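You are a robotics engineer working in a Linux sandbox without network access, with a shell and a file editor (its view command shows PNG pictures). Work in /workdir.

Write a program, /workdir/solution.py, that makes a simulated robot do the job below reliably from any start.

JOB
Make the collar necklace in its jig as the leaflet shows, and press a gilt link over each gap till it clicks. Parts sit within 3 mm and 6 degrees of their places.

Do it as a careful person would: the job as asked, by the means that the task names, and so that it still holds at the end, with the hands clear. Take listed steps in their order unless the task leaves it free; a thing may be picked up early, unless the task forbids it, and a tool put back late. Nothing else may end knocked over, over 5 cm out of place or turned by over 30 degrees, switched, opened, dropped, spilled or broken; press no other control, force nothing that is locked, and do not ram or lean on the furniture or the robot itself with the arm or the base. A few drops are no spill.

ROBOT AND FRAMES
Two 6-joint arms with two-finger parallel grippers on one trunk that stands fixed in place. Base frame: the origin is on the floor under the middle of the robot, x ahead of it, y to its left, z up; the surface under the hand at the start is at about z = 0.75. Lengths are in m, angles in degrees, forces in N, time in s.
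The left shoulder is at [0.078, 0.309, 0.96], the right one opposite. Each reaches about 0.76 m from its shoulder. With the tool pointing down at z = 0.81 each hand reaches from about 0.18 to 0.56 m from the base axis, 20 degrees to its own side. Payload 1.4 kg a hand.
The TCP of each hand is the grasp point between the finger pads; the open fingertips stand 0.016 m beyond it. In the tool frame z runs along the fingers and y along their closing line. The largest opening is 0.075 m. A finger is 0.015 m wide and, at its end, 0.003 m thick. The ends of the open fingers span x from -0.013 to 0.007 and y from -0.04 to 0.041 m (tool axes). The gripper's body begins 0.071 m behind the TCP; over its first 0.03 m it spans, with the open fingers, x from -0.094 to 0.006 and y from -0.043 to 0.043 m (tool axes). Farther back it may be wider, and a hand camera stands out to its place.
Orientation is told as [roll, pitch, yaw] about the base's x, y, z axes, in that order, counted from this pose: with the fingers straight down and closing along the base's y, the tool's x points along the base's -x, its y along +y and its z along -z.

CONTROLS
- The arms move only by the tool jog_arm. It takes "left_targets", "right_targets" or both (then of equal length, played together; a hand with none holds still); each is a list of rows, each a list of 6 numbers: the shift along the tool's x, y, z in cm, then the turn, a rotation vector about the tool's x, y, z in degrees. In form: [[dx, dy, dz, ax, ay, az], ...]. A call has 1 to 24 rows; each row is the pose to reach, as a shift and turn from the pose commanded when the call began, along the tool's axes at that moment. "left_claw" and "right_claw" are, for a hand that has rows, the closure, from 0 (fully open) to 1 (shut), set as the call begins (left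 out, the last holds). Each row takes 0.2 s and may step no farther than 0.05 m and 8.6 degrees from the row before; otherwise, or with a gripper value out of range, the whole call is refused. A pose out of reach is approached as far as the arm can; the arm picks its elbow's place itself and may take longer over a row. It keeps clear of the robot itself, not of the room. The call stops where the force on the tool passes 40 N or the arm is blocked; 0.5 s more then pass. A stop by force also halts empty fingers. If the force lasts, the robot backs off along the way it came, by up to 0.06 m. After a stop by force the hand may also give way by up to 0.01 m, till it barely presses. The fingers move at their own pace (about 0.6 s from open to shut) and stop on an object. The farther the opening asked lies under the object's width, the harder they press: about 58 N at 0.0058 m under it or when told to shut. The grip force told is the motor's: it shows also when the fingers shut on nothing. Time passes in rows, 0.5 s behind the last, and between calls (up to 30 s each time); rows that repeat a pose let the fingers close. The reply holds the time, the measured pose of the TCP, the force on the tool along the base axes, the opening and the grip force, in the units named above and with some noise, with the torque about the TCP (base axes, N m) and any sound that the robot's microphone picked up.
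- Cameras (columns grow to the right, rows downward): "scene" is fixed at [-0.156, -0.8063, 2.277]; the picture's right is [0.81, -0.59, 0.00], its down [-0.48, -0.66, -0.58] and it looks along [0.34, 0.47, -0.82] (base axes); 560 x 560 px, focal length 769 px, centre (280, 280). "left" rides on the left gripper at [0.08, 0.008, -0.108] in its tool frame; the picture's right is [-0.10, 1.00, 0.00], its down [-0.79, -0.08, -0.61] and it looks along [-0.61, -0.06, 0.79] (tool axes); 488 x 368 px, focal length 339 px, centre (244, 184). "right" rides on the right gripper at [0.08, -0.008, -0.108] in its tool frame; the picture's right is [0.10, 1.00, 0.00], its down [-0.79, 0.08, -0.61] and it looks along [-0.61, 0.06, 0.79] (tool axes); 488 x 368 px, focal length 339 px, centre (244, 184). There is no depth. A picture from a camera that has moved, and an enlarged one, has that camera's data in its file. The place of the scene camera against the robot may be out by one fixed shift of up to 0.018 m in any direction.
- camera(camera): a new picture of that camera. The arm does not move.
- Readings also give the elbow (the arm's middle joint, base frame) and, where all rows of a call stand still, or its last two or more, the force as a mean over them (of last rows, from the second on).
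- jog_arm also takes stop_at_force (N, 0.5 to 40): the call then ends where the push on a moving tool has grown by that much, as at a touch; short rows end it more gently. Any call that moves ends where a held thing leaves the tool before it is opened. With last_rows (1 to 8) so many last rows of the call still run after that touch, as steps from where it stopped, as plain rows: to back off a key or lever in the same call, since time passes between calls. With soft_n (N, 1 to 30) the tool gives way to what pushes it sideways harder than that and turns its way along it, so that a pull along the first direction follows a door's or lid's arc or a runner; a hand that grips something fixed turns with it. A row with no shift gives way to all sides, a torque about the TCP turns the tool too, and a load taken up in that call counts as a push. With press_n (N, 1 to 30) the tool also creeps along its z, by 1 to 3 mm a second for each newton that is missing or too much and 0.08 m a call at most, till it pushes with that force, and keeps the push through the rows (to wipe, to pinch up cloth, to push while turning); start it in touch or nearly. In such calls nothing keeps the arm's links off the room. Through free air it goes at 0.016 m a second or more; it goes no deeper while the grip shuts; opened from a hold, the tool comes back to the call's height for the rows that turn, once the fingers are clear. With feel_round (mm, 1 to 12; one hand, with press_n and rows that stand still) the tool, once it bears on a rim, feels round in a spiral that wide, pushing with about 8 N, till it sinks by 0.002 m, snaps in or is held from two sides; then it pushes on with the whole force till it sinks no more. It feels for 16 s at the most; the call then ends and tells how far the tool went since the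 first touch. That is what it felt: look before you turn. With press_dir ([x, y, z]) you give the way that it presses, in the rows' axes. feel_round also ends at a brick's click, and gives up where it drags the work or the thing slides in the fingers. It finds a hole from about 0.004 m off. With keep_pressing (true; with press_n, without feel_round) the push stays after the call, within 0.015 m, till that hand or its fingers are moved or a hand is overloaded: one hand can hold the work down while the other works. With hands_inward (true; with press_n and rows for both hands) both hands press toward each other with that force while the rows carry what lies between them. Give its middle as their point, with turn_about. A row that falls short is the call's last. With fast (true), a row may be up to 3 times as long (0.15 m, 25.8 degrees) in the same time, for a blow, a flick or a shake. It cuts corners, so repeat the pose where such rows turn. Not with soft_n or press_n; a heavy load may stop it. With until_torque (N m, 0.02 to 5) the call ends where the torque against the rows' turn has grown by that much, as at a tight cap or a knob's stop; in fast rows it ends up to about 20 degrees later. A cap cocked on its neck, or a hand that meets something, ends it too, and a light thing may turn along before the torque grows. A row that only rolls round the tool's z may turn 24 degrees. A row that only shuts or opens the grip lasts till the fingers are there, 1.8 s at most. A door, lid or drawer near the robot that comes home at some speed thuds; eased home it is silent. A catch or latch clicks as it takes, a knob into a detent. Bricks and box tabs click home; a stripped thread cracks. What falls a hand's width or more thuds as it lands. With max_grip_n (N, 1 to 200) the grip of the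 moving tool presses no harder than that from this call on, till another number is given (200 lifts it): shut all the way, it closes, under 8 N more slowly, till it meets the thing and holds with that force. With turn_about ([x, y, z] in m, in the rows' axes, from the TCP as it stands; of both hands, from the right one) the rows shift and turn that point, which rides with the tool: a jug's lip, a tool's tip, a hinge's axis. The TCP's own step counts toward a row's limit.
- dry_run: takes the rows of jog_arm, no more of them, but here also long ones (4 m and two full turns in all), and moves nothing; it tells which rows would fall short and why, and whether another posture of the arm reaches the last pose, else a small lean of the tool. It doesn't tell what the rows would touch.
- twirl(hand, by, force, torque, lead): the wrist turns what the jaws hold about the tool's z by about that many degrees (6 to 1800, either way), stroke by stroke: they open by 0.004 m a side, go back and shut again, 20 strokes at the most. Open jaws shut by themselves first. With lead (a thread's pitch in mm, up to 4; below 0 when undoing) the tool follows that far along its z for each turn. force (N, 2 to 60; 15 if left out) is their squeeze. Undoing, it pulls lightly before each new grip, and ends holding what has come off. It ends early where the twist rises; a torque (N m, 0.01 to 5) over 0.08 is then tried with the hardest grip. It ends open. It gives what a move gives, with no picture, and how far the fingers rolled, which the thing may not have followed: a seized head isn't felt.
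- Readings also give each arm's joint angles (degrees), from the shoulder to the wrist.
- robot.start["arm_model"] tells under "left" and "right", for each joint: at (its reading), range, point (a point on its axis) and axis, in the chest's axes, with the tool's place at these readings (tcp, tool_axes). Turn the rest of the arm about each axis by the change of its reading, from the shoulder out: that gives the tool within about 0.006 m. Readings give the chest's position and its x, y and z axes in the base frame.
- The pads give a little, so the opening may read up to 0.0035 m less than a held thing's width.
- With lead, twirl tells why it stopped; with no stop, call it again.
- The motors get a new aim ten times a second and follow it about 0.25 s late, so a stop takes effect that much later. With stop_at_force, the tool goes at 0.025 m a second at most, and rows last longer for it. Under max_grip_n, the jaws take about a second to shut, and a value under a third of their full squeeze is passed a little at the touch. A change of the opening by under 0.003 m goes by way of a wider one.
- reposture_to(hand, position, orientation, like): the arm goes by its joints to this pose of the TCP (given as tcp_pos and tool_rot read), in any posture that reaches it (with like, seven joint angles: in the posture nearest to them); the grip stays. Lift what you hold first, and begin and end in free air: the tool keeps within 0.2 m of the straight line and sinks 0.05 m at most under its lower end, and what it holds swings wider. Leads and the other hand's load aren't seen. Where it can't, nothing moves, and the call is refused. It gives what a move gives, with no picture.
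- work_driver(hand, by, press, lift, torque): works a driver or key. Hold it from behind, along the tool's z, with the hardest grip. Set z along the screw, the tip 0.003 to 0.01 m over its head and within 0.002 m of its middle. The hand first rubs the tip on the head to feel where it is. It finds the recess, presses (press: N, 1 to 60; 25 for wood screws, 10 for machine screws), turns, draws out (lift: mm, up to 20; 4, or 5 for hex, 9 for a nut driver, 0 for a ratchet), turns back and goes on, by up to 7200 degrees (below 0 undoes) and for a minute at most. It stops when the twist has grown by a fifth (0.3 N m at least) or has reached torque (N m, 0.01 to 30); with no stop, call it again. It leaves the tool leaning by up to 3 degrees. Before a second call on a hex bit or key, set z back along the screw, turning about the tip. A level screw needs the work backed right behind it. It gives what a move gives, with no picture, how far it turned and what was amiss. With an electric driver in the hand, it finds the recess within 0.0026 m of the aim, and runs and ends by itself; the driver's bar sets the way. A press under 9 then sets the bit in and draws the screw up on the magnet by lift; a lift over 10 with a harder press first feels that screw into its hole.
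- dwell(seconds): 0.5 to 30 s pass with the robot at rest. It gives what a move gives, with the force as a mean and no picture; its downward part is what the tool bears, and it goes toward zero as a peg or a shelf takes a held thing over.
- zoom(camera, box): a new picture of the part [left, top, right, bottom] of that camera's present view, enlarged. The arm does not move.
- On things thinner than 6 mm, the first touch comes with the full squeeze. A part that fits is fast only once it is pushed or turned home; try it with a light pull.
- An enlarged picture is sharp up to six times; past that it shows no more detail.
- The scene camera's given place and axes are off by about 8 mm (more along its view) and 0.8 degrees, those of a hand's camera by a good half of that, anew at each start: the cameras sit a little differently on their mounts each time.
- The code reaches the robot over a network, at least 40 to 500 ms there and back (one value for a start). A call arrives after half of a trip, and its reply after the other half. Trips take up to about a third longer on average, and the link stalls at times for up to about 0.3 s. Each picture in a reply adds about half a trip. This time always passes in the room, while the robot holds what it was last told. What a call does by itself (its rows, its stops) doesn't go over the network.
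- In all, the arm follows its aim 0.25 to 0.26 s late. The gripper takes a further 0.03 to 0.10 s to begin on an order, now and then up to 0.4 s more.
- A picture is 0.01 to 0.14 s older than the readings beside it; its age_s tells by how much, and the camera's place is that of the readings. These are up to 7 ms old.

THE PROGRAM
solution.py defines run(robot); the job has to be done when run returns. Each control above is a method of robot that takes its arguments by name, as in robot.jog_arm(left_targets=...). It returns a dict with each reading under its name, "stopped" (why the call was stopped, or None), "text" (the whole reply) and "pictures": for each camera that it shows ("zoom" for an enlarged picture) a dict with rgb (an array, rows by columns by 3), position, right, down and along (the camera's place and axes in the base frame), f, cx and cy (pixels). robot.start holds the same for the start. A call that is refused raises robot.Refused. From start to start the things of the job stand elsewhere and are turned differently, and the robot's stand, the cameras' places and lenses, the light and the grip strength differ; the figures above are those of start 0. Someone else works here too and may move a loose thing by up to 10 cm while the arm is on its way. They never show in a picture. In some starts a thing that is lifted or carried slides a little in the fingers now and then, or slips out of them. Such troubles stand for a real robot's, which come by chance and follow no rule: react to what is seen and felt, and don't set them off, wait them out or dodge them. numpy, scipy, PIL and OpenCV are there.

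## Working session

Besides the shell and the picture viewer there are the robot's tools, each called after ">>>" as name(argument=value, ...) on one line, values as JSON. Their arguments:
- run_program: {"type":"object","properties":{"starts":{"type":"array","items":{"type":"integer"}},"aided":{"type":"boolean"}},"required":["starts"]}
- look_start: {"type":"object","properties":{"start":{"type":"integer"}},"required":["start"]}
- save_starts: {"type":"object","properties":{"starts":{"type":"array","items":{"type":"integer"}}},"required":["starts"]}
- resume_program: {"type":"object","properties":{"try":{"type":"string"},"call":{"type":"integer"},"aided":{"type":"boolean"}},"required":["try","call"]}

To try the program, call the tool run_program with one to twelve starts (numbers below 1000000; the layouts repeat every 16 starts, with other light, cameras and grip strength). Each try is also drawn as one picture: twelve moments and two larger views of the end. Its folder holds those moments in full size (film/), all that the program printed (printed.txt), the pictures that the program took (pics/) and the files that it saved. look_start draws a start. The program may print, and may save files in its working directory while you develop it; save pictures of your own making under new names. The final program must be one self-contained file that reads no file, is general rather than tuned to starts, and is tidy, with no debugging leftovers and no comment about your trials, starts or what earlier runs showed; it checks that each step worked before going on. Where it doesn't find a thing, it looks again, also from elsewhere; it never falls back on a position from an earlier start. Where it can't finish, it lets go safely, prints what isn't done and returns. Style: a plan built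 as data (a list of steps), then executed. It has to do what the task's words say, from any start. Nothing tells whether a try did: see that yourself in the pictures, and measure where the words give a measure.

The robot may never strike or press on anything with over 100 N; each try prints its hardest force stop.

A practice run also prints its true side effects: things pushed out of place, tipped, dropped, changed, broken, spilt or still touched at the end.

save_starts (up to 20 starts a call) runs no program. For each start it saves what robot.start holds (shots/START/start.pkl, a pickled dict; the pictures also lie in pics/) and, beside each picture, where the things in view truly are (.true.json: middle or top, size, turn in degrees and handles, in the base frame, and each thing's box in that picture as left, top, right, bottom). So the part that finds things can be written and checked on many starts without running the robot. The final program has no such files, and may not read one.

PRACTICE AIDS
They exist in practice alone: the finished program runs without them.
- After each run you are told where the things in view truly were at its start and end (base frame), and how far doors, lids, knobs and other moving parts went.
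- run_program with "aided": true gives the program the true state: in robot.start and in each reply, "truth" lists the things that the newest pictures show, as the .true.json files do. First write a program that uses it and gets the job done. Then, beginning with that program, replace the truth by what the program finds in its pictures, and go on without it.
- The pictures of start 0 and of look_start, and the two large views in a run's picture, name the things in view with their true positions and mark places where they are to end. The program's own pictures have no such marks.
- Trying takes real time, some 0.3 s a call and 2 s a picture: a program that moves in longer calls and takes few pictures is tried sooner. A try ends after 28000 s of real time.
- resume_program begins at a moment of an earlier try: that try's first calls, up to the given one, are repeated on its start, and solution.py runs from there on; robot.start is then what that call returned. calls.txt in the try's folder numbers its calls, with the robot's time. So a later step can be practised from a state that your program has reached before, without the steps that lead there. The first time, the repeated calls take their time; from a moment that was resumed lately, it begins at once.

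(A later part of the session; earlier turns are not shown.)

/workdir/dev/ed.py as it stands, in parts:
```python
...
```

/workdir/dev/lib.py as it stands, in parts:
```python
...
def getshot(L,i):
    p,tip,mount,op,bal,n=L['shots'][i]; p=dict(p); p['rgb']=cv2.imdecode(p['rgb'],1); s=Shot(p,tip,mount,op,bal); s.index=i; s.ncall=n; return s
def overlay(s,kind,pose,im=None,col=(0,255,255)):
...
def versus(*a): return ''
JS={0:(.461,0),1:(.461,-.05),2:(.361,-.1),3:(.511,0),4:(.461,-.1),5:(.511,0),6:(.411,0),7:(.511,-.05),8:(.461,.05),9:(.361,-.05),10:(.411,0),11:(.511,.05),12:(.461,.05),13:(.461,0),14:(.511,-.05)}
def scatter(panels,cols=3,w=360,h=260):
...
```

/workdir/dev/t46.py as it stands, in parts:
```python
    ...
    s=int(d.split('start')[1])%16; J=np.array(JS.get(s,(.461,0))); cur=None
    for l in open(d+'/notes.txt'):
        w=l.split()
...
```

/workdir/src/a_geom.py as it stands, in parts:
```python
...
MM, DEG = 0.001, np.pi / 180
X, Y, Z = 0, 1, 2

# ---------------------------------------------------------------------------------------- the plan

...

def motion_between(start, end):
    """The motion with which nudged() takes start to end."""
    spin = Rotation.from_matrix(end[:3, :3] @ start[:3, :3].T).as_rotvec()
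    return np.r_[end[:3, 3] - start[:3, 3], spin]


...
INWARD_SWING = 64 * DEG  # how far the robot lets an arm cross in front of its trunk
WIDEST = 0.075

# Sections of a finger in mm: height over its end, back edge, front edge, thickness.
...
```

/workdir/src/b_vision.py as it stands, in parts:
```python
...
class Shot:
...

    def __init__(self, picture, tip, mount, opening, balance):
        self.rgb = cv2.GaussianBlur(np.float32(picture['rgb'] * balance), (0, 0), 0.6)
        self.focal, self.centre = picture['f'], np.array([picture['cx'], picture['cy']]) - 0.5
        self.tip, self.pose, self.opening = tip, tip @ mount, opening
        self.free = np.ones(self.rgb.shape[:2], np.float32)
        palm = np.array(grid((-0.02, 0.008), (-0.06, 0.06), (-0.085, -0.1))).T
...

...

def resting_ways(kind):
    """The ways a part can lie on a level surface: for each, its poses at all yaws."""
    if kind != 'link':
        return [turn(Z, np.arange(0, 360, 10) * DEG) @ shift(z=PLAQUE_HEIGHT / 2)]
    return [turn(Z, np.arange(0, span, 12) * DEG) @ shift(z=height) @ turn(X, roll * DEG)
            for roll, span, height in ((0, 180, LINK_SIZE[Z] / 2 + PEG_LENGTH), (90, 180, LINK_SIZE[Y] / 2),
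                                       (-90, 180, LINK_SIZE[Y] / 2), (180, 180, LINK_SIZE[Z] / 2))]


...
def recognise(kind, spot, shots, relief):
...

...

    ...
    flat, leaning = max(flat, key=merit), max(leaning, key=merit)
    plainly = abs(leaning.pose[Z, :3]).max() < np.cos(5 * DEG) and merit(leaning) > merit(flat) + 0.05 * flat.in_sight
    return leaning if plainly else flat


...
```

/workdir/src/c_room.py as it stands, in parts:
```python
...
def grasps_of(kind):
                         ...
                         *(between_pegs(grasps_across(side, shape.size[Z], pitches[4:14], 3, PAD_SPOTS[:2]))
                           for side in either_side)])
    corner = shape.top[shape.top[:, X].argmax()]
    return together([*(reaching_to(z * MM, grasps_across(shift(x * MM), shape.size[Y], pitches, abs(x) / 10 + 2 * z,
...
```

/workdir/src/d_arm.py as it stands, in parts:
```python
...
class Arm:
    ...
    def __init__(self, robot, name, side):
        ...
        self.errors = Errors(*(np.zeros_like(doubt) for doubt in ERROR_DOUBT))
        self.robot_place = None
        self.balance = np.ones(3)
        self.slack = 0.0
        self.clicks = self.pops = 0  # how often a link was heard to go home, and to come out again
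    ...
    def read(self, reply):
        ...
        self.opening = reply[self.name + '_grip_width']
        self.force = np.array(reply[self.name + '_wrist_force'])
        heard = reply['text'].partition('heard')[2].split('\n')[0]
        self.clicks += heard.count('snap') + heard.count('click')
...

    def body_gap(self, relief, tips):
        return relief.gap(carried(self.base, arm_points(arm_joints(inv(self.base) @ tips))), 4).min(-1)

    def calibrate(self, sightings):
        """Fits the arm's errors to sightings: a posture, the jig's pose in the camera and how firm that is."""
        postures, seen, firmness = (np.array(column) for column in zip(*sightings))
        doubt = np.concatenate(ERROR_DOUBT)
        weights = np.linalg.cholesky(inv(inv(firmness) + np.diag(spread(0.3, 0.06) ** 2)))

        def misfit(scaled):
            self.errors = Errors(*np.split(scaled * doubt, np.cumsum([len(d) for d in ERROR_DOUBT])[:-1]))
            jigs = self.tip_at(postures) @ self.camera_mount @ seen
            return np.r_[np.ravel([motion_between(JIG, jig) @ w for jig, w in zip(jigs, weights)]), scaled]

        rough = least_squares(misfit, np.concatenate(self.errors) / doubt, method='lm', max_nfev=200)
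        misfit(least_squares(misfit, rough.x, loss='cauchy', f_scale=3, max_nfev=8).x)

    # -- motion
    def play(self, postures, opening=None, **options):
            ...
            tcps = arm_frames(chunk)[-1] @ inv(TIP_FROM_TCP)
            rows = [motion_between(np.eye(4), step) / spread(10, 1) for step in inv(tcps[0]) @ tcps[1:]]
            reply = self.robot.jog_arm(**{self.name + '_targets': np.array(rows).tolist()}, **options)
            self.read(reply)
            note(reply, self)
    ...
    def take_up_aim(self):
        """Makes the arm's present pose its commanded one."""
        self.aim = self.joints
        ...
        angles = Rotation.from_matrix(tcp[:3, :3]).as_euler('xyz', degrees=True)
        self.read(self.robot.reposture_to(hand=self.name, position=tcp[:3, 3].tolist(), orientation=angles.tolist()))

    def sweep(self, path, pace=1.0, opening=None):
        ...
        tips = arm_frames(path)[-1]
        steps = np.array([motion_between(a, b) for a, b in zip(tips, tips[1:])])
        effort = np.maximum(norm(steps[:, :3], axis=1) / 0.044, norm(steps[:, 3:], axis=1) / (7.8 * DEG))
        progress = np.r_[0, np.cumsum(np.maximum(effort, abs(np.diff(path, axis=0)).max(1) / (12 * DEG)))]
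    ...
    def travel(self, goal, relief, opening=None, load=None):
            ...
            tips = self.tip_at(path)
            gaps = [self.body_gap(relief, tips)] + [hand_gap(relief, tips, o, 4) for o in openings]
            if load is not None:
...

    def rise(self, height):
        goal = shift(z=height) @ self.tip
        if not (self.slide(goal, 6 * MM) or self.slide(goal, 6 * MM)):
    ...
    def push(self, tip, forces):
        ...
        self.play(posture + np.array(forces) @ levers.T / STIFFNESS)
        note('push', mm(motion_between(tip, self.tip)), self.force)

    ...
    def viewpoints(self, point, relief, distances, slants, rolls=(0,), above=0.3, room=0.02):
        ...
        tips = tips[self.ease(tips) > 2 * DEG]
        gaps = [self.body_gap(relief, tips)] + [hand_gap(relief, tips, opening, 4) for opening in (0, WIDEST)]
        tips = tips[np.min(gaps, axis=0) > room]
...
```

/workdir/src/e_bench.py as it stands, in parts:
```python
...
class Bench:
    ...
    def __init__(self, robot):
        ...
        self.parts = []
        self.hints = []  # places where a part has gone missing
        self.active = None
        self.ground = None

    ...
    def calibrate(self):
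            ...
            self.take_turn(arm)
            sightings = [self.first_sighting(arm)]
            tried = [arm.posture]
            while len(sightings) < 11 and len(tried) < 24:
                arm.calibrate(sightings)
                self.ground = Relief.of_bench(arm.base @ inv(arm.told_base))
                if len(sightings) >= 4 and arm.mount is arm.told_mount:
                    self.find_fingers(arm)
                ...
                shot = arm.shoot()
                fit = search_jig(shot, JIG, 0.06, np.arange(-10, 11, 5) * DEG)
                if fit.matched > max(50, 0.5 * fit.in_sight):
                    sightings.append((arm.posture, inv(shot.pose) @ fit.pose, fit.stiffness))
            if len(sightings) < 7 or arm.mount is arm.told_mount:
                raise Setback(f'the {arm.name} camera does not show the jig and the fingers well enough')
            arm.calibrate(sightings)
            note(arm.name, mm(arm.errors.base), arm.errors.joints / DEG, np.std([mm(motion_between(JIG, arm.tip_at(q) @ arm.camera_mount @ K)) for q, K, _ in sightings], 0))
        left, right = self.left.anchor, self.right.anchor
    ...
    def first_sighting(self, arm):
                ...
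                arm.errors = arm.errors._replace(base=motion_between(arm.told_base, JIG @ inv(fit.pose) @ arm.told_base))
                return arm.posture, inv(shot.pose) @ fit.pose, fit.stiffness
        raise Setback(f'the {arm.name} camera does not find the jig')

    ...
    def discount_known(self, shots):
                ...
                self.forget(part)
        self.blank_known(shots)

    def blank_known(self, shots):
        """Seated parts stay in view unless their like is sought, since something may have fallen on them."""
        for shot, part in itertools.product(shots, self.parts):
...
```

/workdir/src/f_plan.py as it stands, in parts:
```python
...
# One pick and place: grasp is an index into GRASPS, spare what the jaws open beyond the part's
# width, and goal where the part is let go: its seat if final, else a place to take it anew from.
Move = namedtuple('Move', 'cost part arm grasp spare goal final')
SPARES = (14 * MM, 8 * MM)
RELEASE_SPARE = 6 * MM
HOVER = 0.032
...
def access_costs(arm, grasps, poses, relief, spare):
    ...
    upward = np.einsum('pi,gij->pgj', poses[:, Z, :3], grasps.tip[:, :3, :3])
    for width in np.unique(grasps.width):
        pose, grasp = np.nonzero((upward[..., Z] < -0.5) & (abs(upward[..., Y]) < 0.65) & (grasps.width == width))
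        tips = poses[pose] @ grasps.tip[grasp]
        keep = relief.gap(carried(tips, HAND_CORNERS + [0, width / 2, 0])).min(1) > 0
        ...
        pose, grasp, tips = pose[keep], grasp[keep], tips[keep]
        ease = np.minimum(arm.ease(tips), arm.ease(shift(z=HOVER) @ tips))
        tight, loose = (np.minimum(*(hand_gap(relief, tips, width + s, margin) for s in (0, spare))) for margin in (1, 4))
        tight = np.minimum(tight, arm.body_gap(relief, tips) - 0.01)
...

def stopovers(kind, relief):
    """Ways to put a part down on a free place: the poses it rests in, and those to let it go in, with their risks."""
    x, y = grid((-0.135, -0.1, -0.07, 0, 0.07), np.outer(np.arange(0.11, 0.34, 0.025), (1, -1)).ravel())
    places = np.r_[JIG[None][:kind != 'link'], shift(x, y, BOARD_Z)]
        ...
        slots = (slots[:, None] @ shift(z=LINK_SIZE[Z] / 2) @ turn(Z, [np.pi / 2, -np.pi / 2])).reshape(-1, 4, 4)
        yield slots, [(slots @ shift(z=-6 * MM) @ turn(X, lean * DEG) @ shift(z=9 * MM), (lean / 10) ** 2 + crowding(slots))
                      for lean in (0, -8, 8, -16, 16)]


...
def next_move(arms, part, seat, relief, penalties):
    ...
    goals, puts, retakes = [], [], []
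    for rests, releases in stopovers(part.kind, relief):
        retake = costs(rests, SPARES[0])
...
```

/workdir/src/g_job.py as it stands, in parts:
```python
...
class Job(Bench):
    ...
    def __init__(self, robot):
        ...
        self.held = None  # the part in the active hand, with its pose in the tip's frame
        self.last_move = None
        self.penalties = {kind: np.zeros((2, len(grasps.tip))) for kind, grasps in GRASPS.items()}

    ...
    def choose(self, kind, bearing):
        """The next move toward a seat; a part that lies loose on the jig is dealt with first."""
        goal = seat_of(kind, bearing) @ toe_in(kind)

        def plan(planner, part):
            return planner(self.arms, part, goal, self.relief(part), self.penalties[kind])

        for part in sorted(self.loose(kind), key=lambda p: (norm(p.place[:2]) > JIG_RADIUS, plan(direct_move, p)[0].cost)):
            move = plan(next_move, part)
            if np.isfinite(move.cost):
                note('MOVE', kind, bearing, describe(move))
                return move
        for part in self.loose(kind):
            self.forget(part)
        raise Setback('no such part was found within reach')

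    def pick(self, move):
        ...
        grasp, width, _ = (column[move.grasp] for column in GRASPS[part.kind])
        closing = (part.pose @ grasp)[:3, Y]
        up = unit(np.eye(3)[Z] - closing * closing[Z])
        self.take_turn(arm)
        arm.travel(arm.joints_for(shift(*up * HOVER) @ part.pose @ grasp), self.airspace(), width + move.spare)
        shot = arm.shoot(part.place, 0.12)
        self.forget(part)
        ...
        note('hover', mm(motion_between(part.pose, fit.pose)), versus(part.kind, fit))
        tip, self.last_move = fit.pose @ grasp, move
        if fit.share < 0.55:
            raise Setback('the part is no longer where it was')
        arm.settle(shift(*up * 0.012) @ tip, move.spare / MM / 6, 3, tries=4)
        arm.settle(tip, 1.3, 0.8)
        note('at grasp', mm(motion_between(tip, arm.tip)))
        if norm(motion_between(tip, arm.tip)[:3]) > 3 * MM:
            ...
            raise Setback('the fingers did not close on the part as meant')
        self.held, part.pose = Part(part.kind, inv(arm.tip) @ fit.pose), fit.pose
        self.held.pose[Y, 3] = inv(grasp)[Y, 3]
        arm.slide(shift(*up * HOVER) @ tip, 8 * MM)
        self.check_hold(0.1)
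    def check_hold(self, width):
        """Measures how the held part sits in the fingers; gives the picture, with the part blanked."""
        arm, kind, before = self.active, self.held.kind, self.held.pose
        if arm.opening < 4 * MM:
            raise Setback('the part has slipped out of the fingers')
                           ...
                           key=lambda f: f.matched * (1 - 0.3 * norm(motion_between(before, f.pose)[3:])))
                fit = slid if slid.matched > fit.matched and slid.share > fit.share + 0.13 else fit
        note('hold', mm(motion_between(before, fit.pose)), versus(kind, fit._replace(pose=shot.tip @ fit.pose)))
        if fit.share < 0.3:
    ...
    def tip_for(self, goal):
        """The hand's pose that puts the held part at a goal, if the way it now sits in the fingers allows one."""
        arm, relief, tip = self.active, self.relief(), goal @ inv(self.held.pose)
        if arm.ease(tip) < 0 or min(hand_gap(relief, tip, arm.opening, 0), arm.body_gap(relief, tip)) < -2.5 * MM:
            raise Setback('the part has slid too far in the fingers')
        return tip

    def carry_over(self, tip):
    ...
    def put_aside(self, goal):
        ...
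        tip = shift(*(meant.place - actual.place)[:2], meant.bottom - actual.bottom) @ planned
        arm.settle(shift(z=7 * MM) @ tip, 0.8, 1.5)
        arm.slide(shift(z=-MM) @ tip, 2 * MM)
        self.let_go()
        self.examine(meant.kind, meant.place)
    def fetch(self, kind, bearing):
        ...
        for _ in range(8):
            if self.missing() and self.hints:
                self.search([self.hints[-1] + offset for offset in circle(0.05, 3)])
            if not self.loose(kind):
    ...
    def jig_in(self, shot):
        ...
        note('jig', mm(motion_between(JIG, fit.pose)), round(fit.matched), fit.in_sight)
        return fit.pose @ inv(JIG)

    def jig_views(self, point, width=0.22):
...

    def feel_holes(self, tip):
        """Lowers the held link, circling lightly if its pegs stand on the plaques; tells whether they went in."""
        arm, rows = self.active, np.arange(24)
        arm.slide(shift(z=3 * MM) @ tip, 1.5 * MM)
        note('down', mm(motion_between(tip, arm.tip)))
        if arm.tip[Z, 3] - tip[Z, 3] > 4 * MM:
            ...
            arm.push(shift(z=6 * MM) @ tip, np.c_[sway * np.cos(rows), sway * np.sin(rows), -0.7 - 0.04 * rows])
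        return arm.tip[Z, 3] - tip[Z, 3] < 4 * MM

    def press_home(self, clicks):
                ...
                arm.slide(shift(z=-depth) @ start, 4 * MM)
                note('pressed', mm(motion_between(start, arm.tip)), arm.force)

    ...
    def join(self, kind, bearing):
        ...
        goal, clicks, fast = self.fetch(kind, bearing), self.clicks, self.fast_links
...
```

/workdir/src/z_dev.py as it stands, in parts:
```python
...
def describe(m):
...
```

```bash
cd /workdir/dev; grep -E "^\[[0-9/]+\] (left|right) " ../runs/01[78]_*/notes.txt | sed 's/.*runs.//; s/notes.txt//' | cut -c1-150; sed -n '1,13p' t51.py > t52.py; cat >> t52.py <<'E'
a,S,T=D['018_5','right']
x,c=fit(a,S,np.zeros(15))
for s in S[:14]: print(s[0],s[1],(s[2]/DEG).round(),round(s[4]),mm(motion_between(JIG,model(a,x,s[2][None])[0]@s[3])))
E
python3 t52.py
```

```text
017_start0/:[35/14] left [-436.9 4.2 -4.9 0.5 -0.8 -0.3] [-0. -0.6 1.3 4.9 0.7 0.7] [2.1 1.7 2.2 0.2 0.2 0.1]
017_start0/:[68/28] right [-472.7 -0.6 1.7 -0.2 -0.5 -0.3] [ 0. 0.3 0.1 -2.7 -0.5 0.3] [0.2 0.2 0.2 0.1 0.1 0.1]
017_start1/:[35/14] left [-449.6 50.6 0.1 0.5 -0.1 -0.2] [-0. -0.5 0.3 2.4 0.2 2.3] [0.4 0.7 0.5 0.1 0.1 0.1]
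017_start1/:[68/28] right [-458.6 48.9 -1.1 -0.2 -0.6 0.2] [-0. -0.2 0.7 -0.1 -0.1 0.6] [0.5 0.3 0.2 0.1 0.1 0.1]
017_start3/:[35/14] left [-503.9 2.5 -2.5 0.3 -0.7 0.4] [ 0. 0. 1.8 1.6 1.4 -2.5] [0.4 0.3 0.3 0.1 0.1 0.1]
017_start3/:[68/28] right [-516.8 1.9 1.7 -0.1 -0.5 0.7] [ 0. -0.2 1.4 -2.2 2.1 -1.3] [0.3 0.2 0.2 0.1 0.1 0.1]
017_start4/:[34/14] left [-454.9 96.3 -0.7 0.6 -0.4 -0.6] [-0. -0.1 0.5 1.4 -2.6 -0.2] [0.4 0.6 0.4 0.1 0.1 0.1]
017_start4/:[67/28] right [-456.2 102.8 0.4 -0.1 -1.2 0.1] [ 0. 0.2 0.9 -0. 0.6 -1.1] [0.4 0.4 0.3 0.1 0.1 0.1]
018_start3/:[35/14] left [-503.6 2.4 -2.6 0.4 -0.5 0.4] [ 0. -0.1 1.8 1.6 1.4 -2.4] [0.3 0.4 0.3 0.1 0.1 0.1]
018_start3/:[69/28] right [-516.3 1.6 0.9 -0. -0.6 0.7] [ 0. -0. 1.4 -2.2 2.1 -0.9] [0.3 0.3 0.2 0.1 0.1 0.1]
018_start5/:[35/14] left [-497.4 5.3 -3.4 0.6 -1.4 0.4] [-0. 0.9 0.8 3.1 2.1 -2.6] [1. 0.6 0.5 0.1 0.1 0.1]
018_start5/:[69/28] right [-522.6 -2.5 0.7 -0.4 -0.4 0.1] [ 0. -0.3 3.1 -3.6 -0.6 2.1] [2. 1.7 2.7 0.5 0.5 0.1]
018_start8/:[34/14] left [-459.3 -53.4 -1.7 -0.1 -1.2 -0.7] [-0. 0.1 1.2 -0.6 -2.3 -0.2] [0.4 0.3 0.2 0.1 0.1 0.1]
018_start8/:[67/28] right [-469.9 -50.6 -0.2 -0.6 -0.3 -0.2] [ 0. 0.1 0.4 -2. -1. -1.6] [0.2 0.4 0.2 0.1 0.1 0.1]
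018_start9/:[35/14] left [-364.9 45.8 -0.8 0.4 -1.3 -0.3] [-0. 0.9 -0.3 -0.7 -1. 2.9] [0.4 0.7 0.5 0.1 0.1 0.1]
018_start9/:[70/28] right [-339.3 45.8 -4.5 -0.3 -0.9 0.3] [0. 0.2 0.1 4.7 0.1 4.8] [0.4 0.5 0.5 0.2 0.1 0.1]Traceback (most recent call last):
  File "/workdir/dev/t52.py", line 15, in <module>
    x,c=fit(a,S,np.zeros(15))
    ^^^
TypeError: cannot unpack non-iterable NoneType object
```

```bash
cd /workdir/dev; sed -n '1,14p' t51.py > t52.py; cat >> t52.py <<'E'
for key in (('018_5','right'),('017_0','left')):
  a,S,T=D[key]
  x,c=fit(a,S,np.zeros(15))
  for s in S[:11]: print(s[0],(s[2]/DEG).round(),round(s[4]),mm(motion_between(JIG,model(a,x,s[2][None])[0]@s[3])).round(1))
E
python3 t52.py;  python3 sh.py 4 0.68 018_5:14,15,16,17,21,22,23,24,25,26,27
```

```text
39 [ 32. -11. 117.  52.  -5.  -6.] 198 [-1.9 -0.7  0.1 -0.   0.1  0.2]
41 [39. 67. 29. 78. 20. 71.] 146 [-7.2 -6.6 -9.1 -1.6  1.5  0.1]
43 [ 10.  49.  51.  78. -32. -74.] 205 [ 0.8 -1.3  1.1  0.1  0.   0.1]
45 [61. 13. 98. 52. 29. 99.] 205 [-1.1 -0.1  0.9 -0.1 -0.1  0.1]
56 [  45.   62.   45.   70.   19. -101.] 133 [ 0.2  0.   0.6 -0.1  0.1  0.2]
58 [ 24.  39.  93.  20. -15.  26.] 163 [-0.6 -0.5  0.5  0.2 -0.   0.2]
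60 [  8.   7. 106.  45. -25. -81.] 208 [-1.1 -1.5  0.3  0.   0.1  0.2]
62 [47. 33. 69. 67. 22.  8.] 188 [-0.4 -0.1 -0.  -0.  -0.   0.2]
64 [ 30.  42.  79.  40. -14. -79.] 150 [-0.2 -0.6  0.1  0.   0.1  0.2]
67 [ 40.  44.  76.  49.  23. 111.] 150 [ 0.   0.1  0.5 -0.2 -0.2  0.1]
69 [ 21.  61.  46.  72. -18. 100.] 134 [ 1.5 -0.2  0.8  0.   0.1  0.1]
4 [-32. -11. 116.  52.   5.   6.] 93 [-0.5  0.7  0.6 -0.   0.1 -0. ]
6 [-51.  62.  39.  78. -18.  77.] 142 [-0.7  0.1  0.3 -0.   0.1  0.1]
9 [ -25.   47.   56.   72.   18. -106.] 144 [ 0.5 -0.2  0.5 -0.1  0.1  0.2]
12 [-5. 26. 74. 72. 30. 78.] 213 [-0.3  1.   0.8 -0.   0.1  0.1]
23 [ -51.   24.  110.   21.  -29. -106.] 137 [ 0.4  0.6  0.9 -0.1 -0.2  0.3]
25 [-59.  49.  57.  71. -35. -58.] 177 [-0.7  1.   0.5 -0.   0.   0.1]
27 [-36.  34.  88.  40.  12. 103.] 131 [-0.2 -0.1  0.  -0.2  0.   0.1]
29 [-26.  61.  41.  72.  27.  33.] 150 [ 2.3 -1.9  1.1  0.1  0.3  0.2]
31 [-46.  21. 114.   4. -12.  21.] 137 [-6.2  5.4 -6.6  0.6  0.6  0.2]
33 [ -9. -11. 121.  39.  24.  78.] 212 [-0.3  0.8  0.2 -0.1 -0.1 -0.1]
35 [-38.  33.  74.  56.  -2. -15.] 161 [ 0.1  0.1  0.3 -0.  -0.1  0.2]
```

View /workdir/pics/a.png

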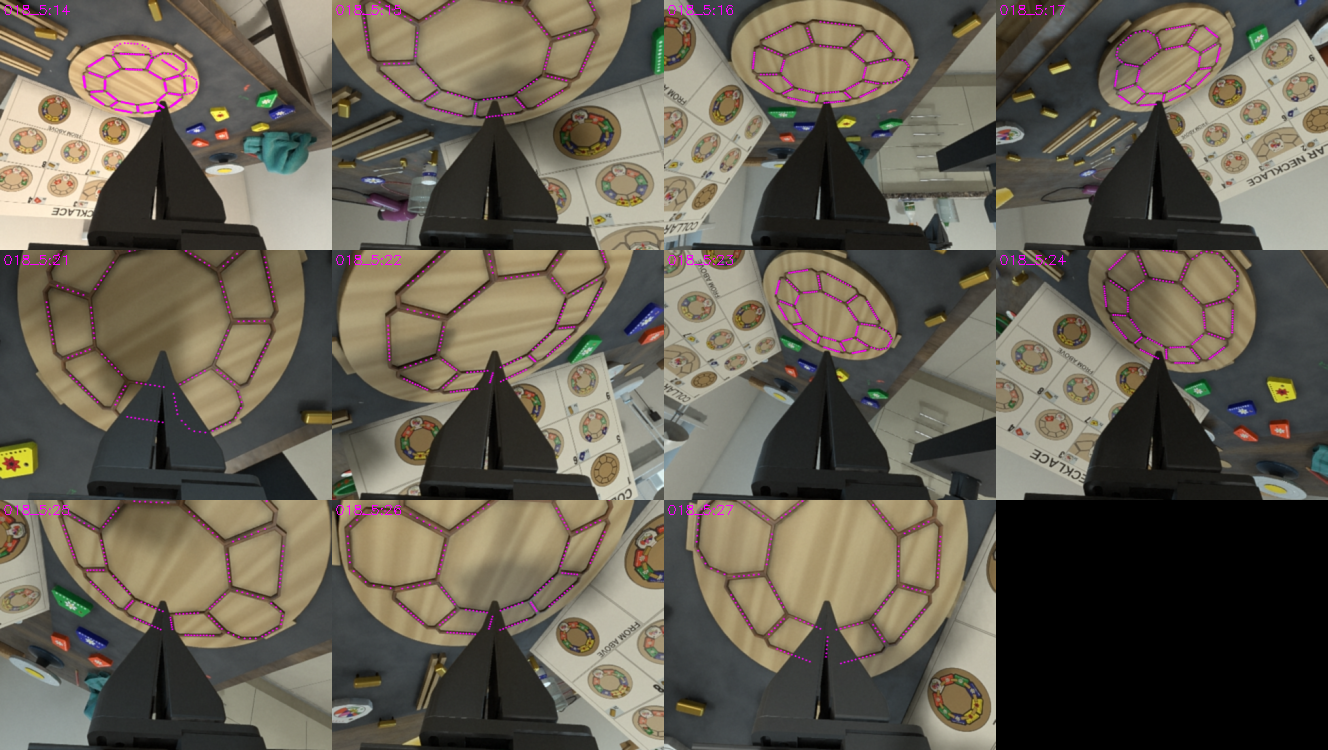

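```bash
cd /workdir/dev; cat > /tmp/e1.py <<'E'
from ed import sub
sub('a','''    """The motion with which nudged() takes start to end."""
    spin = Rotation.from_matrix(end[:3, :3] @ start[:3, :3].T).as_rotvec()
    return np.r_[end[:3, 3] - start[:3, 3], spin]
''','''    """The motion, or array of motions, with which nudged() takes start to end."""
    spin = Rotation.from_matrix(end[..., :3, :3] @ start[..., :3, :3].swapaxes(-1, -2)).as_rotvec()
    return np.concatenate([end[..., :3, 3] - start[..., :3, 3], spin], -1)
''')
sub('b','''        self.tip, self.pose, self.opening = tip, tip @ mount, opening
''','''        self.posture, self.tip, self.pose, self.opening = posture, tip, tip @ mount, opening
''',
'def __init__(self, picture, tip, mount, opening, balance):','def __init__(self, picture, posture, tip, mount, opening, balance):',
'''def resting_ways(kind):
    """The ways a part can lie on a level surface: for each, its poses at all yaws."""
    if kind != 'link':
        return [turn(Z, np.arange(0, 360, 10) * DEG) @ shift(z=PLAQUE_HEIGHT / 2)]
    return [turn(Z, np.arange(0, span, 12) * DEG) @ shift(z=height) @ turn(X, roll * DEG)
            for roll, span, height in ((0, 180, LINK_SIZE[Z] / 2 + PEG_LENGTH), (90, 180, LINK_SIZE[Y] / 2),
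                                       (-90, 180, LINK_SIZE[Y] / 2), (180, 180, LINK_SIZE[Z] / 2))]
''','''def lying(kind, axis, degrees):
    """A part's pose on the plane z = 0 when it is tipped about one of its axes."""
    pose = turn(axis, degrees * DEG)
    return shift(z=-carried(pose, np.vstack(SHAPES[kind].solids))[:, Z].min()) @ pose


def resting_ways(kind):
    """The ways a part can lie on a level surface: for each, its poses at all yaws."""
    if kind != 'link':
        return [turn(Z, np.arange(0, 360, 10) * DEG) @ lying(kind, X, 0)]
    return [turn(Z, np.arange(0, 180, 12) * DEG) @ lying(kind, *tipped)
            for tipped in ((X, 0), (X, 90), (X, -90), (X, 180), (Y, 90), (Y, -90))]
''',
'''    plainly = abs(leaning.pose[Z, :3]).max() < np.cos(5 * DEG) and merit(leaning) > merit(flat) + 0.05 * flat.in_sight
    return leaning if plainly else flat
''','''    uneven = np.ptp(relief.height(carried(leaning.pose, np.vstack(SHAPES[kind].solids)), 1)) > MM
    plainly = merit(leaning) > merit(flat) + (0.05 if uneven else 0.12) * flat.in_sight
    return leaning if plainly and abs(leaning.pose[Z, :3]).max() < np.cos((5 if uneven else 8) * DEG) else flat
''')
sub('d','''        self.robot_place = None
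''','''        self.robot_place = None
        self.sightings = []  # of the jig: the posture, the jig's pose in the camera and how firm that is
''',
'''        self.force = np.array(reply[self.name + '_wrist_force'])
''','''        self.joint_readings = list(reply[self.name + '_joint angles'])
''',
'''    def body_gap(self, relief, tips):
        return relief.gap(carried(self.base, arm_points(arm_joints(inv(self.base) @ tips))), 4).min(-1)

    def calibrate(self, sightings):
        """Fits the arm's errors to sightings: a posture, the jig's pose in the camera and how firm that is."""
        postures, seen, firmness = (np.array(column) for column in zip(*sightings))
''','''    def body_gap(self, relief, tips, opening):
        """How far the arm is from the things on the table, and the hand from where the robot will not let it go."""
        hand = carried(self.told_base @ arm_frames(self.joints_for(tips))[-1], hand_points(opening))
        from_beam = norm((abs(hand - BEAM_MIDDLE) - BEAM_SIZE / 2).clip(0), axis=-1) - 0.012
        from_shoulder = norm(hand[..., :2] - self.told_base[:2, 3], axis=-1) - 0.045
        forearm = carried(self.base, arm_points(arm_joints(inv(self.base) @ tips)))
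        return np.concatenate([from_beam, from_shoulder, relief.gap(forearm, 4)], -1).min(-1)

    def note_sighting(self, shot, fit):
        """Keeps a fit of the jig for the calibration, if it is a good one; tells whether it is."""
        good = fit.matched > max(50, 0.5 * fit.in_sight)
        if good:
            self.sightings.append((shot.posture, inv(shot.pose) @ fit.pose, fit.stiffness))
        return good

    def calibrate(self):
        """Fits the arm's errors to its sightings, discounting those that disagree with the rest."""
        postures, seen, firmness = (np.array(column) for column in zip(*self.sightings))
''',
'''        def misfit(scaled):
            self.errors = Errors(*np.split(scaled * doubt, np.cumsum([len(d) for d in ERROR_DOUBT])[:-1]))
            jigs = self.tip_at(postures) @ self.camera_mount @ seen
            return np.r_[np.ravel([motion_between(JIG, jig) @ w for jig, w in zip(jigs, weights)]), scaled]

        rough = least_squares(misfit, np.concatenate(self.errors) / doubt, method='lm', max_nfev=200)
        misfit(least_squares(misfit, rough.x, loss='cauchy', f_scale=3, max_nfev=8).x)
''','''        def misfits(scaled):
            self.errors = Errors(*np.split(scaled * doubt, np.cumsum([len(d) for d in ERROR_DOUBT])[:-1]))
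            return np.einsum('si,sij->sj', motion_between(JIG, self.tip_at(postures) @ self.camera_mount @ seen), weights)

        best, trust = np.concatenate(self.errors) / doubt, 1
        for _ in range(5):
            best = least_squares(lambda scaled: np.append(trust * misfits(scaled), scaled), best, max_nfev=10).x
            sizes = norm(misfits(best), axis=1, keepdims=True)
            trust = 1 / (1 + (sizes / max(2 * np.median(sizes), 3)) ** 2)
''',
'''        self.read(self.robot.reposture_to(hand=self.name, position=tcp[:3, 3].tolist(), orientation=angles.tolist()))
''','''        with contextlib.suppress(self.robot.Refused):
            self.read(self.robot.reposture_to(hand=self.name, position=tcp[:3, 3].tolist(), orientation=angles.tolist(),
                                              like=self.joint_readings))
''',
'''"""Makes the arm's present pose its commanded one."""''','''"""Makes the arm's present pose its commanded one, which drifts in the course of many relative moves."""''',
'''        steps = np.array([motion_between(a, b) for a, b in zip(tips, tips[1:])])
''','''        steps = motion_between(tips[:-1], tips[1:])
''',
'''            rows = [motion_between(np.eye(4), step) / spread(10, 1) for step in inv(tcps[0]) @ tcps[1:]]
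            reply = self.robot.jog_arm(**{self.name + '_targets': np.array(rows).tolist()}, **options)
''','''            rows = motion_between(np.eye(4), inv(tcps[0]) @ tcps[1:]) / spread(10, 1)
            reply = self.robot.jog_arm(**{self.name + '_targets': rows.tolist()}, **options)
''',
"[self.body_gap(relief, tips)] + [hand_gap(relief, tips, o, 4)","[self.body_gap(relief, tips, max(openings))] + [hand_gap(relief, tips, o, 4)",
"[self.body_gap(relief, tips)] + [hand_gap(relief, tips, opening, 4) for opening in (0, WIDEST)]","[self.body_gap(relief, tips, WIDEST)] + [hand_gap(relief, tips, o, 4) for o in (0, WIDEST)]",
'''    def rise(self, height):
''','''    def wiggle_down(self, tip, sway):
        """Lowers the hand to a pose while it swings to and fro by the vector sway, and a little across that."""
        part = np.linspace(0, 1, 25)[1:, None]
        swing = np.sin(6 * np.pi * part) * sway + 0.3 * np.cos(6 * np.pi * part) * np.cross(sway, UP)
        offsets = swing * np.interp(part, (0, 0.1, 0.7, 0.95), (0, 1, 1, 0)) + (1 - part) * UP * (self.tip - tip)[Z, 3]
        postures = self.joints_for(shift(*offsets.T) @ tip)
        way = (np.diff(postures, axis=0, prepend=[self.posture]) / (0.1 * DEG)).clip(-1, 1)
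        self.play(postures + way * (FRICTION + np.eye(6)[0] * BACKLASH))

    def rise(self, height):
''',
"self.tip)), self.force)","self.tip)))")
sub('a','X, Y, Z = 0, 1, 2\n','X, Y, Z = 0, 1, 2\nUP = np.array([0.0, 0.0, 1.0])\n')
sub('b','WIDEST = 0.075\n','BEAM_MIDDLE, BEAM_SIZE = np.array([0, 0, 0.823]), np.array([0.296, 0.86, 0.045])  # it carries the shoulders\nWIDEST = 0.075\n')
sub('e','''            sightings = [self.first_sighting(arm)]
            tried = [arm.posture]
            while len(sightings) < 11 and len(tried) < 24:
                arm.calibrate(sightings)
''','''            if not arm.sightings:
                self.first_sighting(arm)
            tried = [posture for posture, _, _ in arm.sightings]
            while (len(arm.sightings) < 11 or arm.mount is arm.told_mount) and len(tried) < 24:
                arm.calibrate()
''',
"if len(sightings) >= 4 and","if len(arm.sightings) >= 4 and",
'''                fit = search_jig(shot, JIG, 0.06, np.arange(-10, 11, 5) * DEG)
                if fit.matched > max(50, 0.5 * fit.in_sight):
                    sightings.append((arm.posture, inv(shot.pose) @ fit.pose, fit.stiffness))
            if len(sightings) < 7 or''','''                arm.note_sighting(shot, search_jig(shot, JIG, 0.06, np.arange(-10, 11, 5) * DEG))
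            if len(arm.sightings) < 7 or''',
"            arm.calibrate(sightings)\n            note","            arm.calibrate()\n            note",
"for q, K, _ in sightings]","for q, K, _ in arm.sightings]",
'''            if fit.matched > max(50, 0.5 * fit.in_sight):
                wood''','''            if arm.note_sighting(shot, fit):
                wood''',
"                return arm.posture, inv(shot.pose) @ fit.pose, fit.stiffness\n","                return\n",
'''        self.hints = []  # places where a part has gone missing
''','''        self.hints = []  # places where a part has gone missing
        self.unfound = KIT  # what the last search has left missing
''',
'''            self.blank_known(shots)

    def survey''','''            self.blank_known(shots)
        self.unfound = self.missing()

    def survey''')
sub('z',"def _init(s, picture, tip, mount, opening, balance):\n    _shot_init(s, picture, tip,","def _init(s, picture, posture, tip, mount, opening, balance):\n    _shot_init(s, picture, posture, tip,",
"a[1].force)","a[0][a[1].name + '_wrist_force'])",
"            r = getattr(s.robot, name)(**k)\n","            assert len(LOG['calls']) < CAP\n            r = getattr(s.robot, name)(**k)\n",
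"G = {}\n","G = {}; CAP = 1700\n")
s=open('lib.py').read().replace("Shot(p,tip,mount","Shot(p,None,tip,mount").replace("14:(.511,-.05)}","14:(.511,-.05),15:(.461,0)}"); open('lib.py','w').write(s)
E
PYTHONPATH=. python3 /tmp/e1.py; grep -h -o '"name": "necklace jig"[^}]*' ../shots/15/pics/*.true.json | head -2; python3 - <<'E'
import json,glob
for f in glob.glob('/workdir/shots/15/pics/*.true.json'):
    print([(t['name'],t.get('centre')) for t in json.load(open(f))['things'] if 'plaque' not in t['name'] and 'link' not in t['name']])
E
```

```text
[]
[]
[]Traceback (most recent call last):
  File "/tmp/e1.py", line 118, in <module>
    sub('b','WIDEST = 0.075\n','BEAM_MIDDLE, BEAM_SIZE = np.array([0, 0, 0.823]), np.array([0.296, 0.86, 0.045])  # it carries the shoulders\nWIDEST = 0.075\n')
    ~~~^^^^^^^^^^^^^^^^^^^^^^^^^^^^^^^^^^^^^^^^^^^^^^^^^^^^^^^^^^^^^^^^^^^^^^^^^^^^^^^^^^^^^^^^^^^^^^^^^^^^^^^^^^^^^^^^^^^^^^^^^^^^^^^^^^^^^^^^^^^^^^^^^^^^^^^^^
  File "/workdir/dev/ed.py", line 5, in sub
    assert s.count(a)==1,(s.count(a),a); s=s.replace(a,b)
           ^^^^^^^^^^^^^
AssertionError: (0, 'WIDEST = 0.075\n')
```

```bash
cd /workdir/dev; { echo "from ed import sub"; sed -n '118,$p' /tmp/e1.py | sed "1s/sub('b'/sub('a'/"; } > /tmp/e2.py; PYTHONPATH=. python3 /tmp/e2.py
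cat > /tmp/e3.py <<'E'
from ed import sub
sub('d',"return Shot(picture, self.tip,","return Shot(picture, self.posture, self.tip,")
sub('f','''def lying(kind, roll):
    """A part's pose on the plane z = 0 when rolled by so many degrees about its length."""
    pose = turn(X, roll * DEG)
    return shift(z=-carried(pose, np.vstack(SHAPES[kind].solids))[:, Z].min()) @ pose


''','',
'''        tight = np.minimum(tight, arm.body_gap(relief, tips) - 0.01)
''','''        tight = np.minimum(tight, arm.body_gap(relief, shift(z=[[0], [HOVER]]) @ tips, width + spare).min(0) - 0.01)
''',
'''        yield places @ lying(kind, roll), [(places @ lying(kind, roll + lean), (lean / 15) ** 2 + crowding(places))
                                           for lean in leans]
    if kind == 'link':
''','''        yield places @ lying(kind, X, roll), [(places @ lying(kind, X, roll + lean), (lean / 15) ** 2 + crowding(places))
                                              for lean in leans]
    if kind == 'link':
        toppling = [(places @ turn(X, roll * DEG) @ turn(axis, lean * DEG), 2 + crowding(places))
                    for roll, axis in ((0, Y), (90, Z), (-90, Z)) for lean in (-45, 45)]
''')
E
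sed -n 1,200p /dev/null; python3 -c "import lib"
```

```text
(no output)
```

```bash
cd /workdir; grep -h -A5 'MOVE.* w9+' runs/01[2-8]_*/notes.txt | cut -c1-140 | head -24
```

```text
[705/207] MOVE link -40 from [ 58. -233. 764.] up 0.00 cost 17.6 right g1126 w9+14 p-10>-10 via [-135. -110. 764.] up 0.00
[707/208] hover [-1.4 -0.6 0.2 -0. -0. -0.3] share 0.85/75 at [ 56.2 -233.5 764.6] tilt 90 err [-0.4 1.2 0.6] yaw -0.8 truetilt 90
[711/208] at grasp [ 0.1 -0.1 0.5 -0. 0. -0.2]
[712/208] gripped 9.0 [ 0.3 -0.5 1.2 -0.1 0.1 -0.4]
[714/209] hold [-1.8 -0.1 -0.8 -0. 1.2 0.1] share 0.86/37 at [ 55.1 -232.7 794.2] tilt 90 err [0.5 0.9 1.3] yaw 0.3 truetilt 91
[716/210] hold [-0.1 0.1 0.2 0.1 0.6 -0.1] share 0.96/36 at [-135.6 -111.1 796.2] tilt 90 err [-0.6 -0.1 0.2] yaw 0.2 truetilt 90
--
[835/237] MOVE link -80 from [ -56. -182. 762.] up -0.00 cost 18.6 right g1117 w9+8 p0>-0 via [-135. -110. 764.] up 0.00
[837/238] hover [-1.7 -0.3 0. 0. 0.1 -1. ] share 0.76/76 at [ -58.1 -182.2 762.2] tilt 90 err [ 0.9 -0.3 -1.8] yaw -0.5 truetilt 90
[842/238] at grasp [-0.1 -0.5 -0.3 -0. 0.1 -0.1]
[843/238] gripped 9.4 [-0.4 0.2 -0. 0.1 0.3 0.1]
[845/239] hold [-0.1 0.1 -0.1 0.1 -0. 0.1] share 0.82/30 at [ -58.4 -182.5 791.6] tilt 90 err [ 0.6 -1.5 -2.5] yaw 0.3 truetilt 90
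[847/240] hold [ 0. -0. -0.4 0. -0.8 -0. ] share 0.93/28 at [-132.5 -110.4 796.2] tilt 90 err [ 1.5 0.6 -2.8] yaw 0.2 truetilt 90
```

```bash
cd /workdir/dev; cat > /tmp/e3.py <<'E'
from ed import sub
sub('d',"return Shot(picture, self.tip,","return Shot(picture, self.posture, self.tip,")
sub('b','''def lying(kind, axis, degrees):
    """A part's pose on the plane z = 0 when it is tipped about one of its axes."""
    pose = turn(axis, degrees * DEG)
''','''def lying(kind, roll=0, rise=0):
    """A part's pose on the plane z = 0, rolled about its length and raised at one end by so many degrees."""
    pose = turn(Y, rise * DEG) @ turn(X, roll * DEG)
''',"lying(kind, X, 0)]","lying(kind)]",
'''lying(kind, *tipped)
            for tipped in ((X, 0), (X, 90), (X, -90), (X, 180), (Y, 90), (Y, -90))]''','''lying(kind, roll, rise)
            for roll, rise in ((0, 0), (90, 0), (-90, 0), (180, 0), (0, 90), (0, -90))]''')
sub('c','''                           for side in either_side)])
''','''                           for side in either_side),
                         *(grasps_across(over_peg, shape.size[Z] + PEG_LENGTH, round_about[::2], 5, PAD_SPOTS[[0, 3]])
                           for over_peg in shift([-PEG_SPAN / 2, PEG_SPAN / 2], 0, -PEG_LENGTH / 2) @ either_side[0])])
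''')
sub('f','''def lying(kind, roll):
    """A part's pose on the plane z = 0 when rolled by so many degrees about its length."""
    pose = turn(X, roll * DEG)
    return shift(z=-carried(pose, np.vstack(SHAPES[kind].solids))[:, Z].min()) @ pose


''','',
'''# width, and goal where the part is let go: its seat if final, else a place to take it anew from.
Move = namedtuple('Move', 'cost part arm grasp spare goal final')
''','''# width, and goal where the part is let go: its seat if final, else a place to take it anew from.
# With a skew the hand comes at the part askew, and its closing jaws turn the part by that angle.
Move = namedtuple('Move', 'cost part arm grasp spare goal final skew', defaults=(0.0,))
''',
'''        pose, grasp = np.nonzero((upward[..., Z] < -0.5) & (abs(upward[..., Y]) < 0.65) & (grasps.width == width))
''','''        open_above = abs(poses[:, Z, X, None]) < (0.3 if width == LINK_SIZE[Z] else np.inf)  # between the pegs
        pose, grasp = np.nonzero(downward & open_above & (grasps.width == width))
''',
'''    for width in np.unique(grasps.width):
''','''    downward = (upward[..., Z] < -0.5) & (abs(upward[..., Y]) < 0.65)
    for width in np.unique(grasps.width):
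''',
'''        tight = np.minimum(tight, arm.body_gap(relief, tips) - 0.01)
''','''        tight = np.minimum(tight, arm.body_gap(relief, low_and_high, width + spare).min(0) - 0.01)
''',
'''        ease = np.minimum(arm.ease(tips), arm.ease(shift(z=HOVER) @ tips))
''','''        low_and_high = shift(z=[[0], [HOVER]]) @ tips
        ease = arm.ease(low_and_high).min(0)
''',
'''def stopovers(kind, relief):
    """Ways to put a part down on a free place: the poses it rests in, and those to let it go in, with their risks."""
''','''def stopovers(part, relief):
    """Ways to put a part down on a free place: the poses it rests in, and those to let it go in, with their risks."""
    kind, upended = part.kind, abs(part.pose[Z, X]) > 0.5
''',
'''        yield places @ lying(kind, roll), [(places @ lying(kind, roll + lean), (lean / 15) ** 2 + crowding(places))
                                           for lean in leans]
''','''        ways = [(lying(kind, roll + lean), (lean / 15) ** 2) for lean in leans]
        if upended:  # it is left to fall over; from its pegs it falls on to a side
            ways += [(lying(kind, start, rise), 3 if start == roll else 6) for start in {roll, 0} for rise in (-45, 45)]
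        yield places @ lying(kind, roll), [(places @ way, risk + crowding(places)) for way, risk in ways]
''',
'''        yield slots, [(slots @ shift(z=-6 * MM) @ turn(X, lean * DEG) @ shift(z=9 * MM), (lean / 10) ** 2 + crowding(slots))
                      for lean in (0, -8, 8, -16, 16)]
''','''        yield slots, [(slots @ shift(z=-6 * MM) @ turn(X, lean * DEG) @ shift(z=9 * MM), (lean / 16) ** 2 + crowding(slots))
                      for lean in range(-30, 31, 10)]
''',
"in stopovers(part.kind, relief):","in stopovers(part, relief):")
sub('g','''        self.last_move = None
        self.penalties''','''        self.taken = None  # its pose there when it was taken, or when it was last seen to have slid
        self.last_move = None
        self.penalties''',
'''        goal = seat_of(kind, bearing) @ toe_in(kind)

        def plan(planner, part):
            return planner(self.arms, part, goal, self.relief(part), self.penalties[kind])

        for part in sorted(self.loose(kind), key=lambda p: (norm(p.place[:2]) > JIG_RADIUS, plan(direct_move, p)[0].cost)):
            move = plan(next_move, part)
            if np.isfinite(move.cost):
                note('MOVE', kind, bearing, describe(move))
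                return move
''','''        goal = seat_of(kind, bearing) @ toe_in(kind)
        lengthwise = GRASPS[kind].width > 1.5 * SHAPES[kind].size[Y]

        def plan(planner, part, skew=0.0):
            penalties = self.penalties[kind] + np.where(lengthwise & (skew != 0), np.inf, 0)
            return planner(self.arms, Part(kind, yawed(part.pose, skew)), goal, self.relief(part), penalties)

        parts = sorted(self.loose(kind), key=lambda p: (norm(p.place[:2]) > JIG_RADIUS, plan(direct_move, p)[0].cost))
        for skew, part in itertools.product(np.array([0, 15, -15, 30, -30, 45, -45]) * DEG, parts):
            move = plan(next_move, part, skew)._replace(part=part, skew=skew)
            if np.isfinite(move.cost):
                note('MOVE', kind, bearing, describe(move))
                return move
''',
'''        closing = (part.pose @ grasp)[:3, Y]
        up = unit(np.eye(3)[Z] - closing * closing[Z])
        self.take_turn(arm)
        arm.travel(arm.joints_for(shift(*up * HOVER) @ part.pose @ grasp), self.airspace(), width + move.spare)
''','''        tip, self.last_move = yawed(part.pose, move.skew) @ grasp, move
        up = unit(UP - tip[:3, Y] * tip[Z, Y])
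        self.take_turn(arm)
        arm.calibrate()
        arm.take_up_aim()
        arm.travel(arm.joints_for(shift(*up * HOVER) @ tip), self.airspace(), width + move.spare)
''',
'''        tip, self.last_move = fit.pose @ grasp, move
        if fit.share < 0.55:
            raise Setback('the part is no longer where it was')
''','''        if fit.share < 0.55:
            raise Setback('the part is no longer where it was')
        part.pose = yawed(fit.pose, move.skew)
        tip = part.pose @ grasp
''',
'''        self.held, part.pose = Part(part.kind, inv(arm.tip) @ fit.pose), fit.pose
        self.held.pose[Y, 3] = inv(grasp)[Y, 3]
''','''        self.taken = inv(arm.tip) @ part.pose
        self.taken[Y, 3] = inv(grasp)[Y, 3]
        self.held = Part(part.kind, self.taken)
''',
"self.active, self.held.kind, self.held.pose\n","self.active, self.held.kind, self.taken\n",
'''                fit = slid if slid.matched > fit.matched and slid.share > fit.share + 0.13 else fit
''','''                if slid.matched > fit.matched and slid.share > fit.share + 0.13:
                    fit, self.taken = slid, slid.pose
''',
'''        """The hand's pose that puts the held part at a goal, if the way it now sits in the fingers allows one."""
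        arm, relief, tip = self.active, self.relief(), goal @ inv(self.held.pose)
        if arm.ease(tip) < 0 or min(hand_gap(relief, tip, arm.opening, 0), arm.body_gap(relief, tip)) < -2.5 * MM:
            raise Setback('the part has slid too far in the fingers')
        return tip
''','''        """The hand's pose that puts the held part at a goal, a little tilted if the hand cannot be there otherwise."""
        arm, relief, middle = self.active, self.relief(), shift(*self.held.place)
        for tilt in np.array([0, 2, -2, 4, -4, 6, -6]) * DEG:
            tip = goal @ inv(self.held.pose) @ middle @ turn(Y, tilt) @ inv(middle)
            gap = min(hand_gap(relief, tip, arm.opening, 0), arm.body_gap(relief, tip, arm.opening))
            if arm.ease(tip) > 0 and gap > -2.5 * MM:
                return tip
        raise Setback('the part has slid too far in the fingers')
''',
'''        arm.settle(shift(z=7 * MM) @ tip, 0.8, 1.5)
        arm.slide(shift(z=-MM) @ tip, 2 * MM)
''','''        slotted = meant.kind == 'link' and goal[Z, Z] > 0.7 and self.ground.height(meant.place, 4) - meant.bottom > 3 * MM
        arm.settle(shift(z=9 * MM) @ tip, 0.8, 1.5)
        if slotted:
            arm.wiggle_down(shift(z=-MM) @ tip, 3 * MM * np.cross(goal[:3, X], UP))
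        else:
            arm.slide(shift(z=-MM) @ tip, 2 * MM)
''',
"            if self.missing() and self.hints:\n","            if self.missing() - self.unfound and self.hints:\n",
'''        return fit.pose @ inv(JIG)
''','''        self.active.note_sighting(shot, fit)
        return fit.pose @ inv(JIG)
''',
'''    def feel_holes(self, tip):
        """Lowers the held link, circling lightly if its pegs stand on the plaques; tells whether they went in."""
        arm, rows = self.active, np.arange(24)
        arm.slide(shift(z=3 * MM) @ tip, 1.5 * MM)
''','''    def feel_holes(self, tip, ahead):
        """Lowers the held link, brushing its pegs lightly to and fro over the holes; tells whether they went in."""
        arm, rows = self.active, np.arange(24)
        arm.wiggle_down(shift(z=3 * MM) @ tip, 2.5 * MM * ahead)
''',
"        return arm.tip[Z, 3] - tip[Z, 3] < 4 * MM\n","        return arm.tip[Z, 3] - tip[Z, 3] < 5.4 * MM\n",
", arm.tip)), arm.force)",", arm.tip)))",
'''        ahead = unit(self.active.tip[:2, X])  # the way in which the camera judges worst
        for offset in np.array([0, -1.5, 1.5]) * MM:
''','''        ahead = unit(self.active.tip[:3, X] * [1, 1, 0])  # the way in which the camera judges worst
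        for offset in np.array([0, 2, -2, 0.7, -0.7]) * MM:
''',"self.feel_holes(tip) or","self.feel_holes(tip, ahead) or",
"alike] += 1","alike] += 2")
sub('a','''def motion_between(''','''def yawed(pose, angle):
    """The pose turned about the vertical through its own origin."""
    return nudged(pose, np.r_[0, 0, 0, angle * UP])


def motion_between(''')
sub('z',"+ ('final' if m.final else","+ (f'SKEW{m.skew / DEG:.0f} ' if m.skew else '') + ('final' if m.final else")
E
PYTHONPATH=. python3 /tmp/e3.py
cat > t53.py <<'E'
from lib import *
# on-end recognition
for run,P in (('018_5',(162,-214)),('018_8',(138,-308))):
    L=load(run.replace('_','_start')+'/'); job=restore(L['states'][14][2]); k=0
    import re
    for n in L['notes']:
        m=re.match(r'\[\d+/(\d+)\] examine link \[ *([-\d.]+) +([-\d.]+)',n)
        if m and norm(np.array([float(m[2]),float(m[3])])-P)<25 and k<5:
            k+=1; S=[getshot(L,int(m[1])-j) for j in (2,1)]; t=time.time(); p=np.array([float(m[2]),float(m[3]),768])*MM
            f=recognise('link',np.r_[p[:2],np.percentile(job.ground.height(p+level(circle(.012),0)),30)],S,job.ground)
            print(run,m[1],p[:2]/MM,f.pose[:3,3]/MM,f.pose[2,:3],round(f.share,2),round(f.matched),round(time.time()-t,1))
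E
python3 t53.py
```

```text
018_5 75 [ 158. -214.] [ 166.53 -213.82  766.1 ] [-1. -0.  0.] 0.95 134 1.6
018_5 92 [ 162. -216.] [ 166.23 -214.61  766.65] [-1. -0.  0.] 0.94 134 1.8
018_5 101 [ 158. -214.] [ 166.72 -213.62  765.84] [-1. -0.  0.] 0.95 135 1.9
018_5 110 [ 162. -214.] [ 166.47 -214.21  766.71] [-1. -0.  0.] 0.94 133 1.8
018_5 120 [ 162. -214.] [ 166.28 -214.1   766.93] [-1. -0.  0.] 0.93 132 1.9
018_8 84 [ 138. -312.] [ 145.33 -334.27  768.81] [ 1. -0. -0.] 0.61 82 2.2
018_8 112 [ 138. -326.] [ 148.18 -334.33  766.6 ] [ 1. -0.  0.] 0.89 128 1.9
018_8 138 [ 140. -326.] [ 148.37 -334.09  766.33] [ 1. -0.  0.] 0.81 119 2.0
018_8 158 [ 140. -326.] [ 148.17 -334.53  766.8 ] [ 1. -0.  0.] 0.82 121 2.0
018_8 168 [ 144. -320.] [ 148.28 -334.71  766.98] [ 1. -0.  0.] 0.82 117 1.9
```

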